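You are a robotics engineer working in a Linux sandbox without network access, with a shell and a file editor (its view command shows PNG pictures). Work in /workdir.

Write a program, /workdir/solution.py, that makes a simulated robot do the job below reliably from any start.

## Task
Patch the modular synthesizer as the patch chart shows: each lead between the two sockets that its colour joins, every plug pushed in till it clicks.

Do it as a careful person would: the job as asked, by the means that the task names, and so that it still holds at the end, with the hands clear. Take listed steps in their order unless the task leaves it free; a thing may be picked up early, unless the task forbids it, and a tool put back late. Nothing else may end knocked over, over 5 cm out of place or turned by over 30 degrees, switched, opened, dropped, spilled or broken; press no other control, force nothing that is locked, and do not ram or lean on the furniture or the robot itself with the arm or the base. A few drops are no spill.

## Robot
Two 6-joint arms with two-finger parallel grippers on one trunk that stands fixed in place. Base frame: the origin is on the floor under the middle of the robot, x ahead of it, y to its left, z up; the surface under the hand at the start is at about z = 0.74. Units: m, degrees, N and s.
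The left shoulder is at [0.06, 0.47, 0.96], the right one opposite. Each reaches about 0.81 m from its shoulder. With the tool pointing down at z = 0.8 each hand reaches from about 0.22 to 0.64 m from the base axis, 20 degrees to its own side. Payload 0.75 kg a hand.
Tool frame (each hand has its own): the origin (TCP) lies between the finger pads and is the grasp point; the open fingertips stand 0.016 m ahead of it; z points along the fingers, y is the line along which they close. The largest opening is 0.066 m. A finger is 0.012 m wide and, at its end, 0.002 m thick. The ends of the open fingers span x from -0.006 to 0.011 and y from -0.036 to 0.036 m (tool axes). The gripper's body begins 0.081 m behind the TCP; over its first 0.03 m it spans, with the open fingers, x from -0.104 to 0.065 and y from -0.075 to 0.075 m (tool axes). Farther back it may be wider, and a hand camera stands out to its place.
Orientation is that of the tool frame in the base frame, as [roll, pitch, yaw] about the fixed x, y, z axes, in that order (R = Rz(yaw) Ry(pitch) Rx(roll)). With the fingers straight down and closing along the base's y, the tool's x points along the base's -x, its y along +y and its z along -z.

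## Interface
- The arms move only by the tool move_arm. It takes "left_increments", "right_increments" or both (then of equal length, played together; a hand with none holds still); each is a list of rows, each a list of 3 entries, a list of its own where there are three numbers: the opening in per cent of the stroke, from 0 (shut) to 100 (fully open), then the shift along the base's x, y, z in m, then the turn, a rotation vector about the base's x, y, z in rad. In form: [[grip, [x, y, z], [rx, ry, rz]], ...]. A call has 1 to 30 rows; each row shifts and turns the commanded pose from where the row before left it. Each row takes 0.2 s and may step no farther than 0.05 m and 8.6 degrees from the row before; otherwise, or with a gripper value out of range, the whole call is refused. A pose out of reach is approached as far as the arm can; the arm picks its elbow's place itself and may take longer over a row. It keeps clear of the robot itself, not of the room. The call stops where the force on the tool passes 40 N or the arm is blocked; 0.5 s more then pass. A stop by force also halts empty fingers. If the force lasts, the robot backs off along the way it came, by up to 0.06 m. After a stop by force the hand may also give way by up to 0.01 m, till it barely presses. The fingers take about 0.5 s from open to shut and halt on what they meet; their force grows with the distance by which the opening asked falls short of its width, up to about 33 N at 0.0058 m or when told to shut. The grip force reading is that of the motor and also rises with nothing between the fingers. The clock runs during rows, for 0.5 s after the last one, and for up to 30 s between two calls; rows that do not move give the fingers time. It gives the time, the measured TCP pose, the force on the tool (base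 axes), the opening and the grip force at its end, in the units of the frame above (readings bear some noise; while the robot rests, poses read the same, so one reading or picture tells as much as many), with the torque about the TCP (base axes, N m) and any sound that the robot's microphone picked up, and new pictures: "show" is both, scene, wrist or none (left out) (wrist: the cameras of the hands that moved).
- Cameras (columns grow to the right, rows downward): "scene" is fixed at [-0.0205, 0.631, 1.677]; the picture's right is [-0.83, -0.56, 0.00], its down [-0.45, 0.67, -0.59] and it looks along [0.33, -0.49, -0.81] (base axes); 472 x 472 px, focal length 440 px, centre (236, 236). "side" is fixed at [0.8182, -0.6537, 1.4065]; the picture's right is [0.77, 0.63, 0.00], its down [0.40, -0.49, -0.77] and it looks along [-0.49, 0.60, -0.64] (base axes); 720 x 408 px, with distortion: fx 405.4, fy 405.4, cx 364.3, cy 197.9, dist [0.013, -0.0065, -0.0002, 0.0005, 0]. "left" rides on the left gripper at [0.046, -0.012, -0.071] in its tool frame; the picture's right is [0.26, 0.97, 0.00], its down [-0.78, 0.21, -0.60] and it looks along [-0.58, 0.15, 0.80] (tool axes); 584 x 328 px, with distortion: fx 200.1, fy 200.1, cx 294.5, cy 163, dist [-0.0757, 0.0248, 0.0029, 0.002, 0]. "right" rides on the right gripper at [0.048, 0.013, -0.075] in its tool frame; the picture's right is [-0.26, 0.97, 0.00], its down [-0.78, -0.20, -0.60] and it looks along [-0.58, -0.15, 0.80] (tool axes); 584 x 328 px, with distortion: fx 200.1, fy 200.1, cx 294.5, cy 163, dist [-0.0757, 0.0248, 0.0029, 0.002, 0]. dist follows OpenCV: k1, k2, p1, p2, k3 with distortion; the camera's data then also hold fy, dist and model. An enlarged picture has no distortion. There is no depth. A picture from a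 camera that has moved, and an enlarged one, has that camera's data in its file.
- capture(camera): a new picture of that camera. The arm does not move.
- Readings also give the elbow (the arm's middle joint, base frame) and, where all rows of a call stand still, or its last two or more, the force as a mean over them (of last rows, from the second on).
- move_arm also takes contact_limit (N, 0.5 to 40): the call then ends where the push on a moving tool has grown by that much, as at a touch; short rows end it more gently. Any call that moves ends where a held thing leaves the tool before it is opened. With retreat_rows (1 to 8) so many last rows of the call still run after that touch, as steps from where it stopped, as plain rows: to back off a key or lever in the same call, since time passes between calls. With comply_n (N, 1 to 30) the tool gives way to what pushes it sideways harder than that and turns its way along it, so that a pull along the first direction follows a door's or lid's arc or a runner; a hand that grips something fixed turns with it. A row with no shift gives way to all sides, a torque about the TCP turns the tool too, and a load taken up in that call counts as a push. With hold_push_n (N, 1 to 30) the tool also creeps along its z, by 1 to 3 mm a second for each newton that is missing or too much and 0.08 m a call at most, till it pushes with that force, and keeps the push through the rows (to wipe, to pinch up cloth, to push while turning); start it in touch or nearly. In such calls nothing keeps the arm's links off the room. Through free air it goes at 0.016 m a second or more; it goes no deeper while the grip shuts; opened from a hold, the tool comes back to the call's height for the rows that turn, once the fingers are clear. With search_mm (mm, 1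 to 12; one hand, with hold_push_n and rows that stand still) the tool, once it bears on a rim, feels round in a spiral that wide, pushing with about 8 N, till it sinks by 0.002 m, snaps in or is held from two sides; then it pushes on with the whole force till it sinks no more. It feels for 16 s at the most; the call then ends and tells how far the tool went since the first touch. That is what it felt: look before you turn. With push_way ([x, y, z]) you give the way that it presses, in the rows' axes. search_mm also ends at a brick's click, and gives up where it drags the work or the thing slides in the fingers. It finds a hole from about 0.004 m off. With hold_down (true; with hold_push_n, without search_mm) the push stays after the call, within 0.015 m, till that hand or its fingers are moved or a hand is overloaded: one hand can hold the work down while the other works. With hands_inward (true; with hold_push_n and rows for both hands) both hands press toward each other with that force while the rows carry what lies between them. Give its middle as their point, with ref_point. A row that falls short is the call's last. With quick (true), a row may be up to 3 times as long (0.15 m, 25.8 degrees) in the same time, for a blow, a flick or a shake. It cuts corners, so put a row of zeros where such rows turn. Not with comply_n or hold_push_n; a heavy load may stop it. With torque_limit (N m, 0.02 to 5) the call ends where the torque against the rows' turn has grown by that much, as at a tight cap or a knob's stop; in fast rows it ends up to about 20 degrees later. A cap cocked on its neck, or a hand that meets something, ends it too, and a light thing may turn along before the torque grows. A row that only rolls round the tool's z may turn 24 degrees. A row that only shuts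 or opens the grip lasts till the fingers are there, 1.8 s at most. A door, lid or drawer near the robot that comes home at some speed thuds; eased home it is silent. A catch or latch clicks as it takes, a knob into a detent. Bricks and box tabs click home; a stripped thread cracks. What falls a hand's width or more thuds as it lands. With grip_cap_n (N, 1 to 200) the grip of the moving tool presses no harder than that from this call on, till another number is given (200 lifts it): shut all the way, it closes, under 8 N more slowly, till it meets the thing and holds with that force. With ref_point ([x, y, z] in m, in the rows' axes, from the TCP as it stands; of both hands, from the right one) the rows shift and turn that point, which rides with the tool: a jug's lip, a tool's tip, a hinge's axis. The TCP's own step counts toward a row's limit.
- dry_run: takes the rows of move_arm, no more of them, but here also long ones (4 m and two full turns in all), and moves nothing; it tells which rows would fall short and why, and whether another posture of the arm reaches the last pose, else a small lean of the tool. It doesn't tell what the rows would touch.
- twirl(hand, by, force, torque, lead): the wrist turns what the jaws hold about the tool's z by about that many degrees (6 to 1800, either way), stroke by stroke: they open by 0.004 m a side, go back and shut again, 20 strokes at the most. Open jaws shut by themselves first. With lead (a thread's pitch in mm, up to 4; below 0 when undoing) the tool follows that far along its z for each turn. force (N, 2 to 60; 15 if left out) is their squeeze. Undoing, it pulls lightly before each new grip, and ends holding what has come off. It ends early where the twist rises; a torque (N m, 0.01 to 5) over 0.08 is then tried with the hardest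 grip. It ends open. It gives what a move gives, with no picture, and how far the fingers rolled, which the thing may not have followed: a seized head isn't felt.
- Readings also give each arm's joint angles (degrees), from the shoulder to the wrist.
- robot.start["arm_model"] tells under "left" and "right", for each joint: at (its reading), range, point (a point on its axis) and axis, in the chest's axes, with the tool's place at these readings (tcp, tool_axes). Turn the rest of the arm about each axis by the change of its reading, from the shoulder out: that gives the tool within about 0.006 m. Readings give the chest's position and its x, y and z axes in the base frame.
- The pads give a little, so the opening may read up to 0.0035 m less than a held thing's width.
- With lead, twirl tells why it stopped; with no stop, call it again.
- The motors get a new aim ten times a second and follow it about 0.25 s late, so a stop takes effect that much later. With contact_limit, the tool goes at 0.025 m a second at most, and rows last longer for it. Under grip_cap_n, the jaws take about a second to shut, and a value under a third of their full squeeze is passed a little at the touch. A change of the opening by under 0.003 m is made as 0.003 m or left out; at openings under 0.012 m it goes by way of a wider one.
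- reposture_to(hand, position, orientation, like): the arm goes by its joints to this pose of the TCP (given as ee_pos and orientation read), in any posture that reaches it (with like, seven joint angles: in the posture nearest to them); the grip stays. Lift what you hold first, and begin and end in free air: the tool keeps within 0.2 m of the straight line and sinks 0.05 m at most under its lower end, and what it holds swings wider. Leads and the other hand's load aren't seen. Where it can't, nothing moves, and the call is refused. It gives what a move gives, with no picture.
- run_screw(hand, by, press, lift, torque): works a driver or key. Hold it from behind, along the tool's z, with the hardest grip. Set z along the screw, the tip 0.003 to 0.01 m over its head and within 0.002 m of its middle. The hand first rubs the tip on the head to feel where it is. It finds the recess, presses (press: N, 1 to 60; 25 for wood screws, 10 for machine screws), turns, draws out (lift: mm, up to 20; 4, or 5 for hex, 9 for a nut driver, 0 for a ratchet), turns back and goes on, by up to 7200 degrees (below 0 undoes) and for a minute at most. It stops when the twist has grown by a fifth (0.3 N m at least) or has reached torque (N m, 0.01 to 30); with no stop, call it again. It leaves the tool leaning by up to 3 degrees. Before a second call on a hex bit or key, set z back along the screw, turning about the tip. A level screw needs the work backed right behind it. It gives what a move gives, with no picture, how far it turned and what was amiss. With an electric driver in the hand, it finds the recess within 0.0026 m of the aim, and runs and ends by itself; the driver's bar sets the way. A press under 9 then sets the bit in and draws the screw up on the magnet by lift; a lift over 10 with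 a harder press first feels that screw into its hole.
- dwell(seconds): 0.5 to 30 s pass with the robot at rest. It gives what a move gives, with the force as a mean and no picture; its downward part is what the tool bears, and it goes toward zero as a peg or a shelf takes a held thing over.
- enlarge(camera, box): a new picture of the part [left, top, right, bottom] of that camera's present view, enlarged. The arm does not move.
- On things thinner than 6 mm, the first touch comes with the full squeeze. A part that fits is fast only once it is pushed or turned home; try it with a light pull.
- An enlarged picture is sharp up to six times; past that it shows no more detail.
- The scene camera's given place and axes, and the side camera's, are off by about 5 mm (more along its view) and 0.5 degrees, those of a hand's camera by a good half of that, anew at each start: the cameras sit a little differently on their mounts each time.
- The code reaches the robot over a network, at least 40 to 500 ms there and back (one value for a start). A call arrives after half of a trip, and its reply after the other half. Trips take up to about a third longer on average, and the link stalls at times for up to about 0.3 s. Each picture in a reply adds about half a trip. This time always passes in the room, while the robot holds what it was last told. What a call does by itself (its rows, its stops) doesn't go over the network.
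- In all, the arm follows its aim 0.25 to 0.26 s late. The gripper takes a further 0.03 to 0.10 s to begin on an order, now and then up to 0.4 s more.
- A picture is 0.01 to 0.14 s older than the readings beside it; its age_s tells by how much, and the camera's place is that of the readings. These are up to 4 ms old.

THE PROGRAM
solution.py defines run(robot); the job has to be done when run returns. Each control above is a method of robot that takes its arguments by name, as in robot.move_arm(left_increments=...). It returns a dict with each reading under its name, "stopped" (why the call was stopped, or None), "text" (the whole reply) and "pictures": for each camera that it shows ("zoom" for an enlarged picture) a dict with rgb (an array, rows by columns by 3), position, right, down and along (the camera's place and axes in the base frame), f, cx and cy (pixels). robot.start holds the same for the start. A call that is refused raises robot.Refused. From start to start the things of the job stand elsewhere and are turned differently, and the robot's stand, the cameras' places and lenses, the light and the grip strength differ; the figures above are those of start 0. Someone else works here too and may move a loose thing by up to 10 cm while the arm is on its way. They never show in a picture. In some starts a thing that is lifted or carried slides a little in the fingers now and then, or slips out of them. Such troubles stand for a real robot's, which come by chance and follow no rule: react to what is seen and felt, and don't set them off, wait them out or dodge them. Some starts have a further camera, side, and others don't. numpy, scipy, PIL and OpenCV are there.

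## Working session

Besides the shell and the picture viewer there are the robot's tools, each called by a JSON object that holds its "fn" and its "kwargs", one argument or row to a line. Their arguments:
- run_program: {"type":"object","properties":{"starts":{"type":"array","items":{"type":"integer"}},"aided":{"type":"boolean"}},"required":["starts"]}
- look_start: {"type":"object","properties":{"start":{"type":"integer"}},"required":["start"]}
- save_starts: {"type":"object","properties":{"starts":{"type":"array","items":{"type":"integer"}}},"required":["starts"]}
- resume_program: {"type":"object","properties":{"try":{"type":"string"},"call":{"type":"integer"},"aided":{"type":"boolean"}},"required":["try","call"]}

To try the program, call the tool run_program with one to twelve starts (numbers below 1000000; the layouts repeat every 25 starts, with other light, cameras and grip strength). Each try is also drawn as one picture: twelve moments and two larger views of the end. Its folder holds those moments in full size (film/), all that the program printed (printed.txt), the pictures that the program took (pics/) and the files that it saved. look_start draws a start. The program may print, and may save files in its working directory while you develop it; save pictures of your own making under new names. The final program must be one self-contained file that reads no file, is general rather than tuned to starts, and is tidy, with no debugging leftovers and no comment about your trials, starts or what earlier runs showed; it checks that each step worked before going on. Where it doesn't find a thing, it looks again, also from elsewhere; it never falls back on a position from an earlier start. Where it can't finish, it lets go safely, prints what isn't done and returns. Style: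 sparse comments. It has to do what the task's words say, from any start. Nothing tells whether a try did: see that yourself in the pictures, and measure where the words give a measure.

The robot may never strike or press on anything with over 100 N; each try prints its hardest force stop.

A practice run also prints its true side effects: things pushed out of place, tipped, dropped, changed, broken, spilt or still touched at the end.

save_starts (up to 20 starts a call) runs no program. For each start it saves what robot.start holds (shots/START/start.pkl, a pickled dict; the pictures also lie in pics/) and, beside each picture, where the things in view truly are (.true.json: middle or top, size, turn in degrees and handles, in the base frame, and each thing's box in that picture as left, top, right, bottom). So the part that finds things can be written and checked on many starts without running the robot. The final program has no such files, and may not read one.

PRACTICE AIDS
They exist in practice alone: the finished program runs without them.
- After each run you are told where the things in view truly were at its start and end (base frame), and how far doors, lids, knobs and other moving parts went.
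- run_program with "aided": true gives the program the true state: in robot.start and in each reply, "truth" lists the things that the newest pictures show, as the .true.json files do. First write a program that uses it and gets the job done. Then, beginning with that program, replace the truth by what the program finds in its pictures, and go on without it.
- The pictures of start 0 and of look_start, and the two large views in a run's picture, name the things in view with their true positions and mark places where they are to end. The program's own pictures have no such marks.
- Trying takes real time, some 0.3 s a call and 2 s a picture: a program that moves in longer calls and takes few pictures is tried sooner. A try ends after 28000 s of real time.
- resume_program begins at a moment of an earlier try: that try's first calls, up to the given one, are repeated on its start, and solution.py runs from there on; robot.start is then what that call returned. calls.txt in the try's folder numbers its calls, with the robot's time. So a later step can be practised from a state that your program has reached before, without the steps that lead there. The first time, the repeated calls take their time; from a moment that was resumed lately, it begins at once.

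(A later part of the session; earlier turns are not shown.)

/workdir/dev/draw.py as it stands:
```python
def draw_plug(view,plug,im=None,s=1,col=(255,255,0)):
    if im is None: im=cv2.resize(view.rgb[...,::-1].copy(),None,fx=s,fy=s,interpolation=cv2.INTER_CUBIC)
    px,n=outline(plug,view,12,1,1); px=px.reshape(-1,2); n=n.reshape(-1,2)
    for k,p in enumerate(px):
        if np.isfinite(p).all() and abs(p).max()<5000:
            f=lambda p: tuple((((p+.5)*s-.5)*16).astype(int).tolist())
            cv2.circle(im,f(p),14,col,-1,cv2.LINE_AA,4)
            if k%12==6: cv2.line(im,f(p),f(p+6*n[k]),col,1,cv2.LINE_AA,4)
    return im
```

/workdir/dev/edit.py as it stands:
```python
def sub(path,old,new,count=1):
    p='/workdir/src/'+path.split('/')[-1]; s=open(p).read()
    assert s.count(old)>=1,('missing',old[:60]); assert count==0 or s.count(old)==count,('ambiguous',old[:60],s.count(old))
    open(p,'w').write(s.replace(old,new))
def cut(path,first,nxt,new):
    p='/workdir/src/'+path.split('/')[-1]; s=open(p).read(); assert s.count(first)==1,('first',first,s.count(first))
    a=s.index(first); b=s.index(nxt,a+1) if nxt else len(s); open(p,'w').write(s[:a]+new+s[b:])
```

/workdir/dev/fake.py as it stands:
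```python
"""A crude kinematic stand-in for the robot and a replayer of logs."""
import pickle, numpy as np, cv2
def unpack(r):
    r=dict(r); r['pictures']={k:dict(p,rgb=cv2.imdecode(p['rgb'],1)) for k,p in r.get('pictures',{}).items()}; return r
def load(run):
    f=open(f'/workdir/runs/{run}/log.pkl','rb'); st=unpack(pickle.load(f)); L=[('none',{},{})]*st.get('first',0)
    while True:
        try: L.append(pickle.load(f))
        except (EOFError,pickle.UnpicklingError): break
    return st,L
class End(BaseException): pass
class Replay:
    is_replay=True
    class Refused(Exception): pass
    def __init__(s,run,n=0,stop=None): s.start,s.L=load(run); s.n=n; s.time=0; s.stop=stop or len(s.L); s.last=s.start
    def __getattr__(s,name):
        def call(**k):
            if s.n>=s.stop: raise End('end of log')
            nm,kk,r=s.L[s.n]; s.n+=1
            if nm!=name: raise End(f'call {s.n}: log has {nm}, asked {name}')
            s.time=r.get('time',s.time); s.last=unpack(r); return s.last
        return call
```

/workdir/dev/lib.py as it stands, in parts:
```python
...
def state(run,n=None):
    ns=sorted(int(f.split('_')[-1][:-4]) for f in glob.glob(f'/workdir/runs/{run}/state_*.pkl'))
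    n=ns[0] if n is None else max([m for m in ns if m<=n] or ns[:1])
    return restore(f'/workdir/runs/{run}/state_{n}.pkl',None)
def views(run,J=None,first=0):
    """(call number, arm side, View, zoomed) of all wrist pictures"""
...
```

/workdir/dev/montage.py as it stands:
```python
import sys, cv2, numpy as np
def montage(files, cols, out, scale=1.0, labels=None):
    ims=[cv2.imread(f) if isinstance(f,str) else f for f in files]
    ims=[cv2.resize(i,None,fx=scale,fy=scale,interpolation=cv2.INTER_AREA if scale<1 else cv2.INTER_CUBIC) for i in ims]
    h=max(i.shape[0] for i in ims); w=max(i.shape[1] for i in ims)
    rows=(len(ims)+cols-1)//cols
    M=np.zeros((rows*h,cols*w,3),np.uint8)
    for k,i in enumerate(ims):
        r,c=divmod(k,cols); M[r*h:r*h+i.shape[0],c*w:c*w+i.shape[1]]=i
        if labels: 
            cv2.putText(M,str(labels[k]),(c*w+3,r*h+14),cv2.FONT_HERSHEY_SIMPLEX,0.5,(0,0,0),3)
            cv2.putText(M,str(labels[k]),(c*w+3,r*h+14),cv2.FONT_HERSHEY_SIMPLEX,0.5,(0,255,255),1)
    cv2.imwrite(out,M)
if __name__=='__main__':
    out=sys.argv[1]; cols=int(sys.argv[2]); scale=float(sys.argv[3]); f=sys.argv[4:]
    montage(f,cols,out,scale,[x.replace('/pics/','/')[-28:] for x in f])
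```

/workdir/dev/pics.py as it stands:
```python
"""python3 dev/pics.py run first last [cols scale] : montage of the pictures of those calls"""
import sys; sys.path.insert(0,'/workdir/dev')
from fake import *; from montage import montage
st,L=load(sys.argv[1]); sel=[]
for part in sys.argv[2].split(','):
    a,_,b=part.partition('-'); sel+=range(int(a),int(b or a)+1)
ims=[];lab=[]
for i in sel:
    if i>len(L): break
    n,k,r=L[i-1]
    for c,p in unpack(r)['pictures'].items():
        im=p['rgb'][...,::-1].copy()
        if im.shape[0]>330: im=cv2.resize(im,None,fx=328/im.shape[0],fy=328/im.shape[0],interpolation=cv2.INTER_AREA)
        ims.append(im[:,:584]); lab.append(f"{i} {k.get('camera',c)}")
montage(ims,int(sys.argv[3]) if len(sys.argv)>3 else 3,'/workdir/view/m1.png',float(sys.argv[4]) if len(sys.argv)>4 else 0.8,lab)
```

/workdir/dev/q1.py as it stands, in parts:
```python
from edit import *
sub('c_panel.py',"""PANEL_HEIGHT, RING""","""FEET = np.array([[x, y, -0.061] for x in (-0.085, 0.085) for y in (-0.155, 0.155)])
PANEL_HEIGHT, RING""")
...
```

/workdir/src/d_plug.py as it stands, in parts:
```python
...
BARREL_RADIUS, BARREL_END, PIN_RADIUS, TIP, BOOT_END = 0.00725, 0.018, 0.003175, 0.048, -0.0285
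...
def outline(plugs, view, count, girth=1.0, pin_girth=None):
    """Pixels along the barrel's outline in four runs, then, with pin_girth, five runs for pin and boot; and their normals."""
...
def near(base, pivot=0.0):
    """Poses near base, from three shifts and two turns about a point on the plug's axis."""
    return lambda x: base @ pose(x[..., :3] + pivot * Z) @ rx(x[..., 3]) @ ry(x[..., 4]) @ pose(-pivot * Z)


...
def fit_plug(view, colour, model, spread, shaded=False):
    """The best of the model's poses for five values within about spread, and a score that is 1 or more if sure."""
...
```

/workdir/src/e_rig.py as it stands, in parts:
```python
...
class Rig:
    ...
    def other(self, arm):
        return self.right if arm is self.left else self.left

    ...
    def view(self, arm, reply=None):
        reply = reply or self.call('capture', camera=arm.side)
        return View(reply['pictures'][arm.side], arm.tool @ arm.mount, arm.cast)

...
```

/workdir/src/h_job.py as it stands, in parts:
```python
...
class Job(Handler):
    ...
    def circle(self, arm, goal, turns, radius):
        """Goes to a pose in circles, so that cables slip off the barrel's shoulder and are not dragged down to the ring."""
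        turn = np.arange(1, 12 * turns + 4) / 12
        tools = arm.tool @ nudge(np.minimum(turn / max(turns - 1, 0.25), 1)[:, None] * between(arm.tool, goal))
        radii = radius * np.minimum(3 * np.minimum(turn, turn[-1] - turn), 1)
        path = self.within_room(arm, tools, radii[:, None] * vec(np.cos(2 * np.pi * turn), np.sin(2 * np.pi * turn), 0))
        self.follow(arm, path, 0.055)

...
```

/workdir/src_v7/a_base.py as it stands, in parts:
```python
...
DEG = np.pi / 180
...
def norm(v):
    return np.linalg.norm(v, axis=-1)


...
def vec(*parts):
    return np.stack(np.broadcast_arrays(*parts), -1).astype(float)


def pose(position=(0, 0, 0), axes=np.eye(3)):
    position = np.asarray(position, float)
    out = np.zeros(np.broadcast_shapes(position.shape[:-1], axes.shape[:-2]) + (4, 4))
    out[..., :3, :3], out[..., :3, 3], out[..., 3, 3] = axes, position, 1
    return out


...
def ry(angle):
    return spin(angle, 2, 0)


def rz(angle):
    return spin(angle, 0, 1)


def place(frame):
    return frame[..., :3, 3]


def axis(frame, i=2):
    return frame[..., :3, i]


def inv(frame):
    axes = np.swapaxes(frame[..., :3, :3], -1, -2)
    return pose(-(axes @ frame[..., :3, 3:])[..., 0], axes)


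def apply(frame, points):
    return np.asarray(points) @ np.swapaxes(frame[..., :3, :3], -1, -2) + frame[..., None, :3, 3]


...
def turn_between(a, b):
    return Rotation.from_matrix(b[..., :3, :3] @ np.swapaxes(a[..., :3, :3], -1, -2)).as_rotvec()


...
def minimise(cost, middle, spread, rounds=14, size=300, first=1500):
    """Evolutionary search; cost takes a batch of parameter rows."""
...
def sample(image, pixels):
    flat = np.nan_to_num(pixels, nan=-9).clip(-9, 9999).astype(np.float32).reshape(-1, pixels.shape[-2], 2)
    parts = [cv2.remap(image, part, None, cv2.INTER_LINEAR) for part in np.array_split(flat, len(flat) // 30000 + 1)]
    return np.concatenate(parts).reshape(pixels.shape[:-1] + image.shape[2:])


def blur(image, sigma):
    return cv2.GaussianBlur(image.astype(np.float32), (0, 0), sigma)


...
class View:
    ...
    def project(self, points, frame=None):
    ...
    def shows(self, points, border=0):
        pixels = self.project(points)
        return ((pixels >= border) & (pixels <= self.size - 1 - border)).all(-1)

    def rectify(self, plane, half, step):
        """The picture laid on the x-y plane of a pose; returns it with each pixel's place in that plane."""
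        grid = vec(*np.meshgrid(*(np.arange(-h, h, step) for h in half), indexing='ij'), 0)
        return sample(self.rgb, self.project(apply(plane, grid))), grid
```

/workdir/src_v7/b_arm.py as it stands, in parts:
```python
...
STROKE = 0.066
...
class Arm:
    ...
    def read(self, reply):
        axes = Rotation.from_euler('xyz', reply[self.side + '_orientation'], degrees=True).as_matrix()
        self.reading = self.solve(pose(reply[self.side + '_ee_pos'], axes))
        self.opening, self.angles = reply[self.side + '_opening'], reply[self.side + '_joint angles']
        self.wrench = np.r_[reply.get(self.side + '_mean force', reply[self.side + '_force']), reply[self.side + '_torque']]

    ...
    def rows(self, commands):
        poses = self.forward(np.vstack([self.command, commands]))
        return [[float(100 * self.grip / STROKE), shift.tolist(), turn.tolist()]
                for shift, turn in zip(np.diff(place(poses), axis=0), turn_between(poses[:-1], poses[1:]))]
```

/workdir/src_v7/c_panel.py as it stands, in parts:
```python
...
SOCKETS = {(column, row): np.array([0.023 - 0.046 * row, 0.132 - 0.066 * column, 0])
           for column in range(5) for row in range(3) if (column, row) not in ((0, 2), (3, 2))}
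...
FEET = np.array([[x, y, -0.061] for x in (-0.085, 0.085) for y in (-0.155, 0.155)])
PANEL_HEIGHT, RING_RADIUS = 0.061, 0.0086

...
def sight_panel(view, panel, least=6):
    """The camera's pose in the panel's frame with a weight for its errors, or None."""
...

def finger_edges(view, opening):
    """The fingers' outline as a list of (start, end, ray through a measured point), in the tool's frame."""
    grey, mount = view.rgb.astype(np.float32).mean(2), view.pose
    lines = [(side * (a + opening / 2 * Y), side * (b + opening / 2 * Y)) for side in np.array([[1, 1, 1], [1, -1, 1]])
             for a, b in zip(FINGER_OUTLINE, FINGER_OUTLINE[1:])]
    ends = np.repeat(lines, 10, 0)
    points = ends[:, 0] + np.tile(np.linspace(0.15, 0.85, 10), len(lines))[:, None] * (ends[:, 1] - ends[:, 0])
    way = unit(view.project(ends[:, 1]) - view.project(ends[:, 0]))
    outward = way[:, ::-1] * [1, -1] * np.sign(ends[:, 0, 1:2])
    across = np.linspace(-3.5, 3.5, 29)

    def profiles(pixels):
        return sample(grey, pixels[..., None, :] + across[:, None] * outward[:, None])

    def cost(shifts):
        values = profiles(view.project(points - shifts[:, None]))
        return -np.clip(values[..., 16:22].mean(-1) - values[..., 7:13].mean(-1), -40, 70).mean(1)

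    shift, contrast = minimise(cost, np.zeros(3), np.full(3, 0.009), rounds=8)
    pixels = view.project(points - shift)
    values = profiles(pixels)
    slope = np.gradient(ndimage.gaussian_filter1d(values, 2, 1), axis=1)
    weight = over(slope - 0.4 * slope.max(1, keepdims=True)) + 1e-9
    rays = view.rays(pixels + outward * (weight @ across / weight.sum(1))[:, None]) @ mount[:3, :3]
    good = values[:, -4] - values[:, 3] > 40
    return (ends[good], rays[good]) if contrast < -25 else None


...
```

```bash
cd /workdir/dev; python3 - <<'E'
from edit import *
sub('b_arm.py',"""        return [[float(100 * self.grip / STROKE), shift.tolist(), turn.tolist()]
                for shift, turn in zip(np.diff(place(poses), axis=0), turn_between(poses[:-1], poses[1:]))]""",
"""        # Shifts count in tenths of a millimetre; rounding the places instead keeps the errors from adding up.
        return [[float(100 * self.grip / STROKE), shift.tolist(), turn.tolist()]
                for shift, turn in zip(np.diff(place(poses).round(4), axis=0), turn_between(poses[:-1], poses[1:]))]""")
E
W=210 ./g.sh 028_start145 290 330 'miss|TROUB|put down|in hand|gripped|close|carry|handover|pick plan|spot' | cut -c1-200 | tail -32
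```

```text
[310 763s] miss left [-0.69 -0.94 0.59] [-0.01 -0.12 0.09 -0.2 0.26 0.54] [0.8 0. 2.2]
[311 766s] miss left [-2.74 -2.24 -1.14] [-0.06 0.16 0.14 -0.42 0.38 0.4 ] [-0.9 0.7 4.2]
[313 769s] miss left [0.58 2.26 3.42] [-0.52 -0.27 -0.2 0.53 0.64 -0.26] [5.9 -2.3 -3.7]
[314 772s] miss left [-0.43 -0.16 1.49] [-0.01 -0.18 -0.09 0.09 0.36 0.09] [5.4 -2.2 -1. ]
[314 772s] spot green [394.3 428.43 747.31] [0.16 0.99 -0.03] 1.20
[314 772s] spot green [475.35 330.66 747.46] [0.97 0.21 0.09] 1.16
[314 772s] pick plan left [-0.11 -91.18] [10.09 34.99] 0.02 0.23 86 [1.06 35.78 111.36 -4.73 33.31 -75.62]
[314 772s] pick plan left [-0.59 -82.51] [6.49 37.3 ] 0.02 0.44 107 [-18.65 46.99 88.95 11.16 33.19 -39.79]
[314 772s] pick plan right [-13.75 -24.32] [38.14 -13.15] 0.03 113.31 86 [68.07 98.42 -56.55 19.38 17.67 -36.43]
[314 772s] pick plan right [52.03 -53.38] [72.04 -7.94] 0.02 88.31 107 [64.93 98.1 -21.76 -22.01 19.26 85.05]
[314 772s] pick plan left [0.17 -89.55] [10.21 33.76] 0.02 0.24 0 [-0.16 35.69 111.41 -1.72 33.24 -79.36]
[315 778s] miss left [0.08 -1.06 0.36] [-0.03 0.03 -0.16 0.2 0.61 -0.1 ] [1.6 0.3 1.9]
[316 778s] pick plan left [0.06 -91.05] [7.96 33.03] 0.02 0.18 48 [-0.84 35.51 111.73 0.16 32.8 -81.95]
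[316 778s] close [394.24 428.86 748.09] 740.06 [0.16 0.99 0.02] 1.12 plan 0.18 22.00
[317 781s] miss left [-2.04 0.5 1.49] [-0.41 -0.24 -0.01 0.17 0.2 -0.39] [0.8 0. 3.6]
[318 783s] miss left [-2.17 0.57 -1.93] [-0.37 0.33 -0.01 -0.01 -0.39 -0.12] [-6.3 0.8 19.2]
[319 784s] TROUBLE the left arm fell short: stopped in row 1 (left hand): the force on the tool passed its limit at 40 N (the readings are from after the stop); the commanded pose is now the measured 
[323 789s] miss left [0.39 1.69 1.26] [0.09 -0.25 0.07 -0.17 -0.44 -0.02] [-0.5 1.1 -3.8]
[325 794s] miss left [1.41 -0.25 1.15] [0.03 0.09 -0.39 0.01 0.28 0.45] [0.7 -1.3 -3.5]
[325 794s] spot green [394.81 428.53 747.35] [0.15 0.99 -0.04] 1.20
[325 794s] spot green [475.44 331.53 747.47] [0.97 0.23 0.12] 1.18
[325 794s] pick plan left [-0.03 -88.95] [10.77 34.36] 0.02 0.25 80 [0.22 35.66 111.48 -2.49 33.07 -78.87]
[325 794s] pick plan left [-0.41 -87.8 ] [5.51 37.36] 0.02 0.35 127 [-17.67 48.27 85.67 6.85 38.32 -35.93]
[325 794s] pick plan right [-17.34 -24.25] [36.44 -14.01] 0.03 113.99 80 [68.36 98.31 -57.13 14.98 17.83 -35.72]
[325 794s] pick plan right [52.99 -57.76] [50.64 -15.33] 0.02 90.58 127 [63.52 98.66 -28.37 -4.36 17.66 66.96]
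[325 794s] pick plan left [0.02 -90.33] [8.71 -9.87] 0.03 0.20 0 [-6.38 35.33 112.34 -5.11 32.57 -83.24]
[326 801s] miss left [1.76 -0.93 -1.33] [0.14 0.15 0.15 0.37 -0.2 -0.28] [0.6 -0.4 2.2]
[327 801s] pick plan left [-0.23 -78.81] [9.76 -4.56] 0.02 1.32 113 [-14.79 35.84 112.29 22.19 35.01 -114.58]
[327 801s] close [394.48 429.5 747.79] 740.06 [0.15 0.99 0.02] 1.21 plan 1.32 22.00
[328 804s] miss left [-0.13 -0.7 0.31] [-0.09 -0.06 0.06 0.04 0.16 -0.07] [-1.9 1.3 2. ]
[329 805s] miss left [1.41 0.01 -4.59] [0.4 0.69 0.04 0.47 -0.76 -0.04] [-5.4 -1.3 16.3]
[330 807s] gripped left 13.70 [-2.19 -0.02 14.23]
```

```bash
cd /workdir/dev; export OMP_NUM_THREADS=1; python3 pics.py 028_start145 314-316,325-327,332-333 3 1.0; python3 - <<'E'
from lib import *
J=state('028_start145',314); st,L=load('028_start145')
for i in list(range(315,324))+list(range(326,332)):
    n,k,r=L[i-1]
    if 'left_ee_pos' in r:
        J.left.read(r); t=J.left.tool; print(i,n,(place(t)*1000).round(1),axis(t).round(2),r['left_force'],r['left_opening'])
E
```

```text
315 move_arm [401.7 466.  801.2] [ 0.   -0.02 -1.  ] [1.6, 0.3, 1.9] 0.0449
317 move_arm [399.8 467.2 771.2] [-0. -0. -1.] [0.8, 0.0, 3.6] 0.0218
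318 move_arm [399.8 467.3 757.6] [-0.  0. -1.] [-6.3, 0.8, 19.2] 0.0211
319 move_arm [401.8 467.2 757.7] [ 0.01  0.   -1.  ] [0.7, -0.2, -0.2] 0.0129
321 dwell [401.7 467.3 757.7] [ 0.01  0.   -1.  ] [-0.1, -0.3, 0.9] 0.0129
322 move_arm [401.  467.1 757.7] [ 0.  0. -1.] [-0.1, 0.0, -0.2] 0.0257
323 move_arm [399.3 467.  796.4] [-0.01  0.   -1.  ] [-0.5, 1.1, -3.8] 0.0257
326 move_arm [394.9 423.2 802.7] [-0.01 -0.05 -1.  ] [0.6, -0.4, 2.2] 0.0449
328 move_arm [394.1 423.1 773.4] [ 0.04  0.21 -0.98] [-1.9, 1.3, 2.0] 0.0218
329 move_arm [393.6 424.3 761.2] [ 0.04  0.21 -0.98] [-5.4, -1.3, 16.3] 0.0211
330 move_arm [396.  423.9 761.5] [ 0.04  0.21 -0.98] [-3.9, -0.6, 15.1] 0.0137
331 move_arm [392.8 423.8 810. ] [ 0.04  0.21 -0.98] [0.5, -0.4, -4.0] 0.0137
```

View /workdir/view/m1.png

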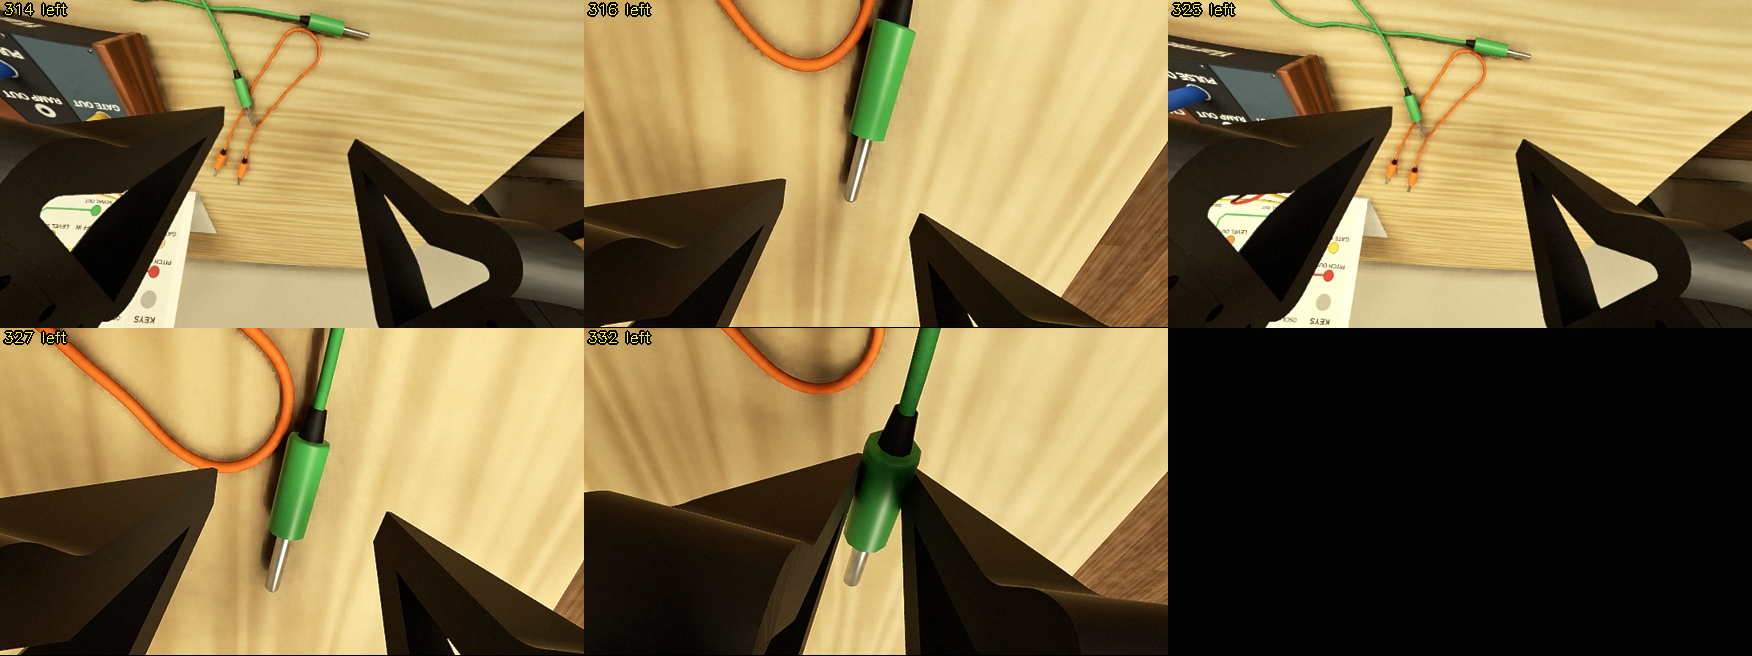

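```bash
cd /workdir/dev; export OMP_NUM_THREADS=1; python3 - <<'E'
import re,glob,numpy as np
np.set_printoptions(precision=1,suppress=True,linewidth=200)
pre=[];H=[];reb=[];F=[]
for d in sorted(glob.glob('/workdir/runs/028_*')+glob.glob('/workdir/runs/020_*')):
    prev=None;c0=0; best={}
    for line in open(d+'/notes.txt'):
        m=re.match(r'\[(\d+) \d+s\] press (\S+) \[(.*?)\] \[(.*?)\] (\d+)',line)
        if m:
            left=float(m[3].split()[2]); c=int(m[5])
            if c>c0:
                pre.append(prev); F.append(float(m[2]))
                if prev<4 or float(m[2])>=25: print(d[-12:],m[1],'force',m[2],'before',prev,'after',left)
            prev,c0=left,c
        m=re.match(r'\[(\d+) \d+s\] stands (\(.*?\)) \[(.*?)\] (\S+)',line)
        if m and float(m[4])>1.1: H.append(-float(m[3].split()[2]))
        m=re.match(r'\[(\d+) \d+s\] rebound (\S+) (\S+)',line)
        if m: reb.append(float(m[2]))
print(len(pre),np.percentile(pre,[0,2,5,10,25,50,75,100])); print(np.unique(F,return_counts=True)); print(np.sort(H)[[0,1,2,len(H)//2]],np.sort(H)[-25:]); print(np.sort(reb)[-12:])
E
```

```text
020_start103 192 force 23 before 1.64 after -0.86
020_start103 245 force 20 before 2.57 after -0.45
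020_start103 364 force 20 before 0.6 after -2.4
020_start103 424 force 20 before 1.82 after -1.4
020_start104 77 force 17 before 3.88 after 0.89
020_start104 239 force 20 before 2.68 after 0.0
020_start104 281 force 23 before 0.21 after -1.29
020_start104 494 force 32 before 3.98 after 3.18
020_start105 75 force 23 before 2.32 after -1.32
020_start105 105 force 20 before 3.95 after -0.04
020_start105 164 force 20 before 2.67 after -0.35
020_start105 257 force 25 before -0.06 after -2.95
020_start105 527 force 23 before 2.92 after -1.46
020_start105 559 force 23 before 2.23 after -1.44
020_start105 617 force 20 before 3.17 after -0.02
020_start105 647 force 20 before 1.26 after -0.97
020_start106 283 force 20 before 3.87 after -1.56
020_start106 328 force 25 before 2.73 after -1.35
020_start106 393 force 20 before 3.33 after -0.19
020_start106 500 force 17 before 2.81 after -0.11
020_start106 550 force 20 before 1.4 after -2.33
020_start107 79 force 20 before 2.97 after -1.11
020_start107 288 force 20 before 2.98 after -1.52
020_start107 365 force 20 before 1.84 after -1.87
020_start109 125 force 20 before 3.39 after -1.2
020_start109 372 force 23 before 1.92 after -2.0
020_start109 470 force 17 before 3.57 after -0.24
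020_start112 273 force 17 before 3.91 after -0.47
020_start116 410 force 17 before 3.26 after 1.05
020_start116 453 force 20 before 3.76 after -0.14
020_start118 252 force 23 before 0.24 after -2.29
020_start118 376 force 20 before 1.36 after -2.1
020_start118 444 force 20 before 2.28 after -1.74
020_start121 104 force 23 before 2.37 after -1.03
020_start121 162 force 20 before 1.33 after -1.12
020_start121 248 force 20 before 3.1 after -0.65
020_start121 484 force 23 before 2.67 after -1.24
020_start121 556 force 20 before 3.72 after -0.39
020_start122 203 force 23 before 1.08 after -2.03
020_start122 261 force 23 before 2.26 after -1.76
020_start122 389 force 25 before 2.97 after -2.74
020_start122 446 force 20 before 3.07 after -0.25
020_start124 369 force 20 before 3.54 after -0.05
020_start124 424 force 20 before 2.38 after -0.72
028_start125 174 force 20 before 3.16 after -0.33
028_start125 259 force 17 before 2.56 after -0.76
028_start125 362 force 17 before 3.4 after -0.42
028_start125 392 force 20 before 0.68 after -2.29
028_start125 481 force 23 before 0.58 after -2.36
028_start126 190 force 17 before 3.26 after 0.08
028_start126 221 force 23 before 3.79 after -1.51
028_start126 282 force 23 before 2.04 after -2.26
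028_start126 374 force 20 before 2.46 after 0.53
028_start127 158 force 17 before 3.99 after 0.09
028_start127 279 force 20 before 1.27 after -0.75
028_start127 419 force 17 before 3.67 after -0.47
028_start127 450 force 17 before 2.96 after -0.93
028_start133 125 force 20 before 2.67 after -0.21
028_start133 271 force 20 before 1.89 after -1.08
028_start133 306 force 23 before 2.34 after -1.48
028_start135 314 force 17 before 2.17 after -0.93
028_start135 457 force 20 before 2.89 after -0.61
028_start136 76 force 20 before -1.37 after -4.16
028_start136 107 force 20 before 0.71 after -1.92
028_start136 194 force 17 before 2.83 after -1.61
028_start136 290 force 20 before -0.51 after -2.83
028_start136 379 force 25 before 2.27 after -3.95
028_start136 438 force 20 before 2.18 after -1.95
028_start136 468 force 20 before 0.44 after -2.49
028_start138 77 force 20 before 3.14 after -0.26
028_start138 107 force 20 before 3.77 after -0.52
028_start138 192 force 20 before 3.66 after -0.43
028_start138 614 force 23 before 0.24 after -3.33
028_start139 297 force 25 before 1.54 after -2.47
028_start139 352 force 23 before 2.57 after -1.44
028_start140 87 force 17 before 2.11 after 0.03
028_start140 128 force 17 before 2.97 after -0.9
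028_start140 184 force 17 before 3.83 after -0.05
028_start140 323 force 32 before 6.98 after 6.26
028_start140 509 force 17 before 1.64 after -1.36
028_start142 254 force 20 before 3.81 after 1.02
028_start142 290 force 23 before 3.53 after -1.25
028_start144 174 force 20 before 2.94 after -1.47
028_start144 328 force 20 before 1.8 after -0.92
028_start144 384 force 17 before 3.52 after -1.16
028_start145 80 force 20 before 1.47 after -0.39
028_start145 110 force 20 before 2.78 after 0.14
028_start145 165 force 17 before 3.69 after 0.35
231 [-1.4  0.2  1.2  1.8  3.   5.3  8.1 12.9]
(array([12., 14., 17., 20., 23., 25., 32.]), array([  8,   1, 115,  78,  22,   5,   2]))
[-22.1 -15.6  -5.2   0.8] [ 3.1  3.2  3.3  3.4  3.6  3.6  3.7  3.7  3.9  4.1  4.3  4.5  4.6  4.8  5.   5.4  5.6  6.4  6.5  7.3  7.8  8.1 10.9 11.2 12.2]
[0.7 0.7 0.7 0.7 0.7 0.8 0.9 0.9 1.  1.6 2.4 3.2]
```

```bash
cd /workdir/dev; export OMP_NUM_THREADS=1; cat > r1.py <<'E'
from lib import *
import time,re
FACE_HALF=np.array([0.1,0.165]); FS=0.001
def lettering(view, plane, half):
    image, grid = view.rectify(plane, half, FS)
    white = np.log(blur(image.min(2), 1) + 30)
    detail = (white - blur(white, 5)) * (blur(view.shows(apply(plane, grid)), 5) > 0.97)
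    return detail / (np.sqrt(blur(detail ** 2, 6)) + 0.1)
def face_of(run,J):
    out=[]
    for i,s,v,z in views(run,J):
        if i>24: break
        sg=sight_panel(v,J.panel,8)
        if sg: out.append(lettering(v,v.pose@inv(sg[0]),FACE_HALF))
    return np.mean(out,0),len(out)
def register(view,panel,face,reach,turns):
    image=lettering(view,panel,FACE_HALF+reach); centre=(image.shape[1]/2,image.shape[0]/2)
    S=np.array([cv2.matchTemplate(cv2.warpAffine(image,cv2.getRotationMatrix2D(centre,-a/DEG,1),image.shape[::-1]),face,cv2.TM_CCORR) for a in turns])
    k,i,j=np.unravel_index(S.argmax(),S.shape); best=S.max()
    flat=S.max(0); flat[max(i-9,0):i+10,max(j-9,0):j+10]=0
    return rz(turns[k])@pose([i*FS-reach,j*FS-reach,0]),best,flat.max()
if __name__=='__main__':
  for run in sys.argv[1:]:
    J=state(run); face,n=face_of(run,J); print(run,n)
    cv2.imwrite('/workdir/view/m1.png',cv2.resize(np.clip(128+90*face,0,255).astype(np.uint8)[::-1,::-1],None,fx=3,fy=3))
    calls=[int(l[1:].split()[0]) for l in open(f'/workdir/runs/{run}/notes.txt') if '] rings' in l]
    for i,s,v,z in views(run,J):
        if i in calls:
            t=time.time(); d,b,b2=register(v,J.panel,face,0.13,np.arange(-25,26)*DEG)
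            print(i,s,(place(d)[:2]*1000).round(1),round(np.arctan2(d[1,0],d[0,0])/DEG,1),round(b),round(b/b2,2),round(time.time()-t,2))
E
python3 r1.py 028_start126
```

```text
028_start126 9
63 left [-1. -1.] 0.0 5294 1.36 0.25
94 left [0. 0.] 0.0 8434 1.44 0.23
137 right [0. 0.] 0.0 9307 1.48 0.25
177 left [0. 0.] 0.0 7893 1.46 0.24
208 left [ 1. -1.] 0.0 9467 1.57 0.24
269 right [ 0. -1.] 0.0 4908 1.45 0.24
300 right [0. 0.] 0.0 2868 1.02 0.26
362 right [1. 0.] 0.0 8108 1.65 0.24
392 right [-1. -1.] 0.0 4500 1.46 0.24
460 right [-19.7 -13. ] -3.0 5791 1.47 0.24
541 right [-18.7 -13. ] -3.0 4472 1.48 0.24
621 right [-18.7 -13. ] -3.0 4299 1.51 0.29
759 right [-18.7 -13. ] -3.0 6153 1.48 0.24
837 right [-17.7 -13.1] -3.0 4164 1.63 0.24
984 right [-18.7 -13. ] -3.0 5936 1.42 0.26
```

View /workdir/view/m1.png

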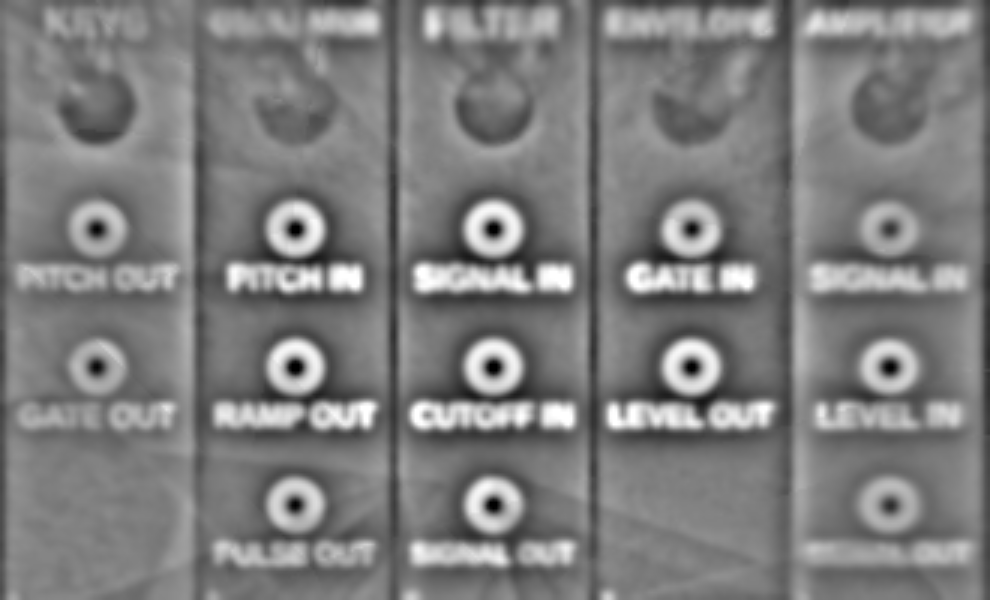

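```bash
cd /workdir/dev; export OMP_NUM_THREADS=1; cat > r2.py <<'E'
from lib import *
data=[]
for r in (125,126,127,133,135,136,138,139,140,142,144,145):
    run=f'028_start{r}'; J=state(run); cal=[]; test=[]; st=[]
    notes=open(f'/workdir/runs/{run}/notes.txt').read().split('\n')
    calls=[int(l[1:].split()[0]) for l in notes if '] rings' in l]
    stands={int(l[1:].split()[0]):eval(l.split('stands ')[1][:6]) for l in notes if '] stands' in l}
    last=[int(l[1:].split()[0]) for l in notes if 'calibrated' in l][0]
    for i,s,v,z in views(run,J):
        pack=(dict(rgb=v.rgb,f=v.f[0],fy=v.f[1],cx=v.centre[0],cy=v.centre[1],dist=v.dist),v.pose,v.cast)
        if i<=last:
            sg=sight_panel(v,J.panel,8)
            if sg: cal.append((pack,v.pose@inv(sg[0])))
        elif i in calls and not(r==126 and i>412): test.append((i,pack))
        elif i in stands: st.append((i,stands[i],pack))
    data.append((r,J.panel,cal,test,st,J.patch))
pickle.dump(data,open('reg.pkl','wb'))
E
python3 r2.py; cat > r3.py <<'E'
from lib import *
data=pickle.load(open('reg.pkl','rb'))
FACE_HALF=np.array([0.1,0.165]); FS=0.001
def lettering(view, plane, half,P):
    image, grid = view.rectify(plane, half, FS)
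    white = np.log(blur(image.min(2), P[0]) + 30)
    detail = (white - blur(white, P[1])) * (blur(view.shows(apply(plane, grid)), P[1]) > 0.97)
    return detail / (np.sqrt(blur(detail ** 2, 6)) + P[2])
for P in eval(sys.argv[1]):
    R=[];B=[];Z0=[]
    for r,panel,cal,test,st,_ in data:
        face=np.mean([lettering(View(*p),pl,FACE_HALF,P) for p,pl in cal],0)
        if P[3]: face/=np.sqrt(blur(face**2,15))+P[3]
        for i,p in test:
            image=lettering(View(*p),panel,FACE_HALF+0.13,P); centre=(image.shape[1]/2,image.shape[0]/2)
            S=np.array([cv2.matchTemplate(cv2.warpAffine(image,cv2.getRotationMatrix2D(centre,-a,1),image.shape[::-1]),face,cv2.TM_CCORR) for a in range(-8,9)])
            good=S[7:10,126:135,126:135].max(); f=S.max(0); f[120:141,120:141]=0
            R.append(good/f.max()); B.append(good/(face**2).sum())
    print(P,len(R),np.sort(R)[:6],np.median(R),np.sort(B)[:3],np.median(B))
E
python3 r3.py "[(1,5,0.1,0),(1,5,0.1,0.1),(0.7,2.5,0.1,0.1),(0.7,1.5,0.05,0.1),(0.7,1.5,0.02,0.1),(0.5,1.2,0.03,0.1)]"
```

```text
(1, 5, 0.1, 0) 123 [0.82 0.94 1.02 1.02 1.11 1.12] 1.4743792 [0.15 0.2  0.2 ] 0.73623973
(1, 5, 0.1, 0.1) 123 [1.09 1.15 1.18 1.23 1.28 1.32] 1.5994271 [0.1  0.12 0.13] 0.3684665
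(0.7, 2.5, 0.1, 0.1) 123 [1.24 1.3  1.34 1.4  1.46 1.47] 1.7420999 [0.09 0.11 0.12] 0.31940147
(0.7, 1.5, 0.05, 0.1) 123 [1.31 1.37 1.38 1.54 1.55 1.61] 1.8514311 [0.09 0.12 0.12] 0.31011903
(0.7, 1.5, 0.02, 0.1) 123 [1.27 1.33 1.34 1.53 1.55 1.64] 1.8542669 [0.11 0.14 0.14] 0.37160933
(0.5, 1.2, 0.03, 0.1) 123 [1.29 1.4  1.52 1.59 1.63 1.63] 1.896984 [0.1  0.12 0.13] 0.31653893
```

```bash
cd /workdir/dev; export OMP_NUM_THREADS=1; python3 - <<'E'
from edit import *
sub('c_panel.py',"""def finger_edges(view, opening):""",'''def lettering(view, panel, reach=0.0):
    """The fine white print on the panel and so far around it, in steps of a millimetre and with even contrast."""
    image, grid = view.rectify(panel, FACE + reach - 1e-9, 0.001)
    white = np.log(blur(image.min(2), 0.55) + 30)
    detail = (white - blur(white, 1.25)) * (blur(view.shows(apply(panel, grid)), 2) > 0.97)
    return detail / (np.sqrt(blur(detail ** 2, 6)) + 0.03)


def match_face(view, panel, face, reach=0.13, swing=30):
    """The panel's pose at which a picture agrees best with its known lettering, and how much better than at any other."""
    image, turns = lettering(view, panel, reach), np.arange(-swing, swing + 1)
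    middle = np.array(image.shape[::-1]) / 2
    scores = np.array([cv2.matchTemplate(cv2.warpAffine(image, cv2.getRotationMatrix2D(middle, -float(turn), 1), image.shape[::-1]),
                                         face, cv2.TM_CCORR) for turn in turns])
    k, i, j = np.unravel_index(scores.argmax(), scores.shape)
    rivals = scores.max(0)
    rivals[max(i - 10, 0):i + 11, max(j - 10, 0):j + 11] = 1e-6
    marks = np.argwhere(abs(face) > np.percentile(abs(face), 96))

    def shifts(x):
        return rz(x[..., 2]) @ pose(vec(x[..., 0], x[..., 1], 0))

    def cost(x):
        spots = apply(shifts(x), vec(*(0.001 * marks - FACE).T, 0))
        return -sample(image, 1000 * spots[..., 1::-1] + middle) @ face[tuple(marks.T)]

    best = minimise(cost, [0.001 * i - reach, 0.001 * j - reach, turns[k] * DEG], [0.001, 0.001, 0.6 * DEG], 8, 60, 150)[0]
    return panel @ shifts(best), scores.max() / rivals.max()


def finger_edges(view, opening):''')
sub('c_panel.py',"PANEL_HEIGHT, RING_RADIUS = 0.061, 0.0086","FACE, PANEL_HEIGHT, RING_RADIUS = np.array([0.1, 0.165]), 0.061, 0.0086")
E
cat > r4.py <<'E'
from lib import *
import time
data=pickle.load(open('reg.pkl','rb')); out=[]
for r,panel,cal,test,st,patch in data:
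    if r==126: continue
    face=np.mean([lettering(View(*p),pl) for p,pl in cal],0); face/=np.sqrt(blur(face**2,15))+0.1
    col={k:c for c in patch for k in patch[c]}
    for i,key,p in st:
        v=View(*p); t=time.time(); pn,u=match_face(v,panel,face,0.008,0); t=time.time()-t; res=[]
        for P,spread in ((panel,[0.002,0.002,0.03,0.05,0.05]),(pn,[0.0005,0.0005,0.03,0.02,0.02])):
            seat=P@pose(SOCKETS[key]+BARREL_END*Z)@ry(np.pi)
            plug,score=fit_plug(v,col[key],near(seat@pose(-0.008*Z)),spread,True); res+=[place(plug-seat)[2]*1000,score]
        d=apply(pn,SOCKETS[key][None])[0]-apply(panel,SOCKETS[key][None])[0]
        out.append([r,i,*key,*res,*d[:2]*1000])
out=np.array(out); pickle.dump(out,open('st.pkl','wb')); print(t)
odd=(out[:,0]==140)&(out[:,2]==3)&(out[:,3]==0); print(out[odd]); o=out[~odd]
for a in (4,6):
    k=o[:,a+1]>1.1; print(k.sum(),len(o),o[k,a].mean(),o[k,a].std(),np.sort(o[k,a])[[0,1,2,-6,-5,-4,-3,-2,-1]])
E
python3 r4.py
```

```text
0.06147408485412598
[[140.   314.     3.     0.     5.96   1.52   0.22   1.62   0.02   0.74]
 [140.   557.     3.     0.     4.33   1.76   3.99   1.74   1.24  -0.74]
 [140.   562.     3.     0.     1.8    1.24   4.38   1.     0.96   0.24]]
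126 132 0.720064188686822 1.4842586021241122 [-5.17 -3.84 -3.74  2.78  2.81  3.33  3.7   3.87  4.08]
124 132 0.02009818019973482 1.1841721277919843 [-6.21 -5.77 -4.07  1.36  1.37  1.39  1.41  1.57  1.73]
```

```bash
cd /workdir/dev; export OMP_NUM_THREADS=1; cat draw.py | head -30; cat > r5.py <<'E'
from lib import *
data=pickle.load(open('reg.pkl','rb')); o=pickle.load(open('st.pkl','rb')); ims=[];lab=[]
sel=[(140,314),(140,557)]+[(int(a[0]),int(a[1])) for a in o if a[6]<-3 and a[7]>1.1][:4]
for r,panel,cal,test,st,patch in data:
    if r not in [s[0] for s in sel]: continue
    face=np.mean([lettering(View(*p),pl) for p,pl in cal],0); face/=np.sqrt(blur(face**2,15))+0.1
    col={k:c for c in patch for k in patch[c]}
    for i,key,p in st:
        if (r,i) not in sel: continue
        v=View(*p); pn,u=match_face(v,panel,face,0.008,0); seat=pn@pose(SOCKETS[key]+BARREL_END*Z)@ry(np.pi)
        plug,score=fit_plug(v,col[key],near(seat@pose(-0.008*Z)),[0.0005,0.0005,0.03,0.02,0.02],True)
        c=v.project(place(seat)[None])[0]; k=420/(v.f[0]*0.08/norm(place(seat)-place(v.pose))); M=np.array([[k,0,210-k*c[0]],[0,k,210-k*c[1]]])
        im=cv2.warpAffine(v.rgb[...,::-1].copy(),M,(420,420),flags=cv2.INTER_CUBIC)
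        for q in np.nan_to_num(outline(plug,v,8,1,1)[0]).reshape(-1,2): cv2.circle(im,tuple((M@np.r_[q,1]).round().astype(int).tolist()),1,(255,0,255),-1)
        ims.append(im); lab.append(f'{r} {i} {place(plug-seat)[2]*1000:.1f}')
montage(ims,3,'/workdir/view/m1.png',1.0,lab)
E
python3 r5.py
```

```text
def draw_plug(view,plug,im=None,s=1,col=(255,255,0)):
    if im is None: im=cv2.resize(view.rgb[...,::-1].copy(),None,fx=s,fy=s,interpolation=cv2.INTER_CUBIC)
    px,n=outline(plug,view,12,1,1); px=px.reshape(-1,2); n=n.reshape(-1,2)
    for k,p in enumerate(px):
        if np.isfinite(p).all() and abs(p).max()<5000:
            f=lambda p: tuple((((p+.5)*s-.5)*16).astype(int).tolist())
            cv2.circle(im,f(p),14,col,-1,cv2.LINE_AA,4)
            if k%12==6: cv2.line(im,f(p),f(p+6*n[k]),col,1,cv2.LINE_AA,4)
    return im
```

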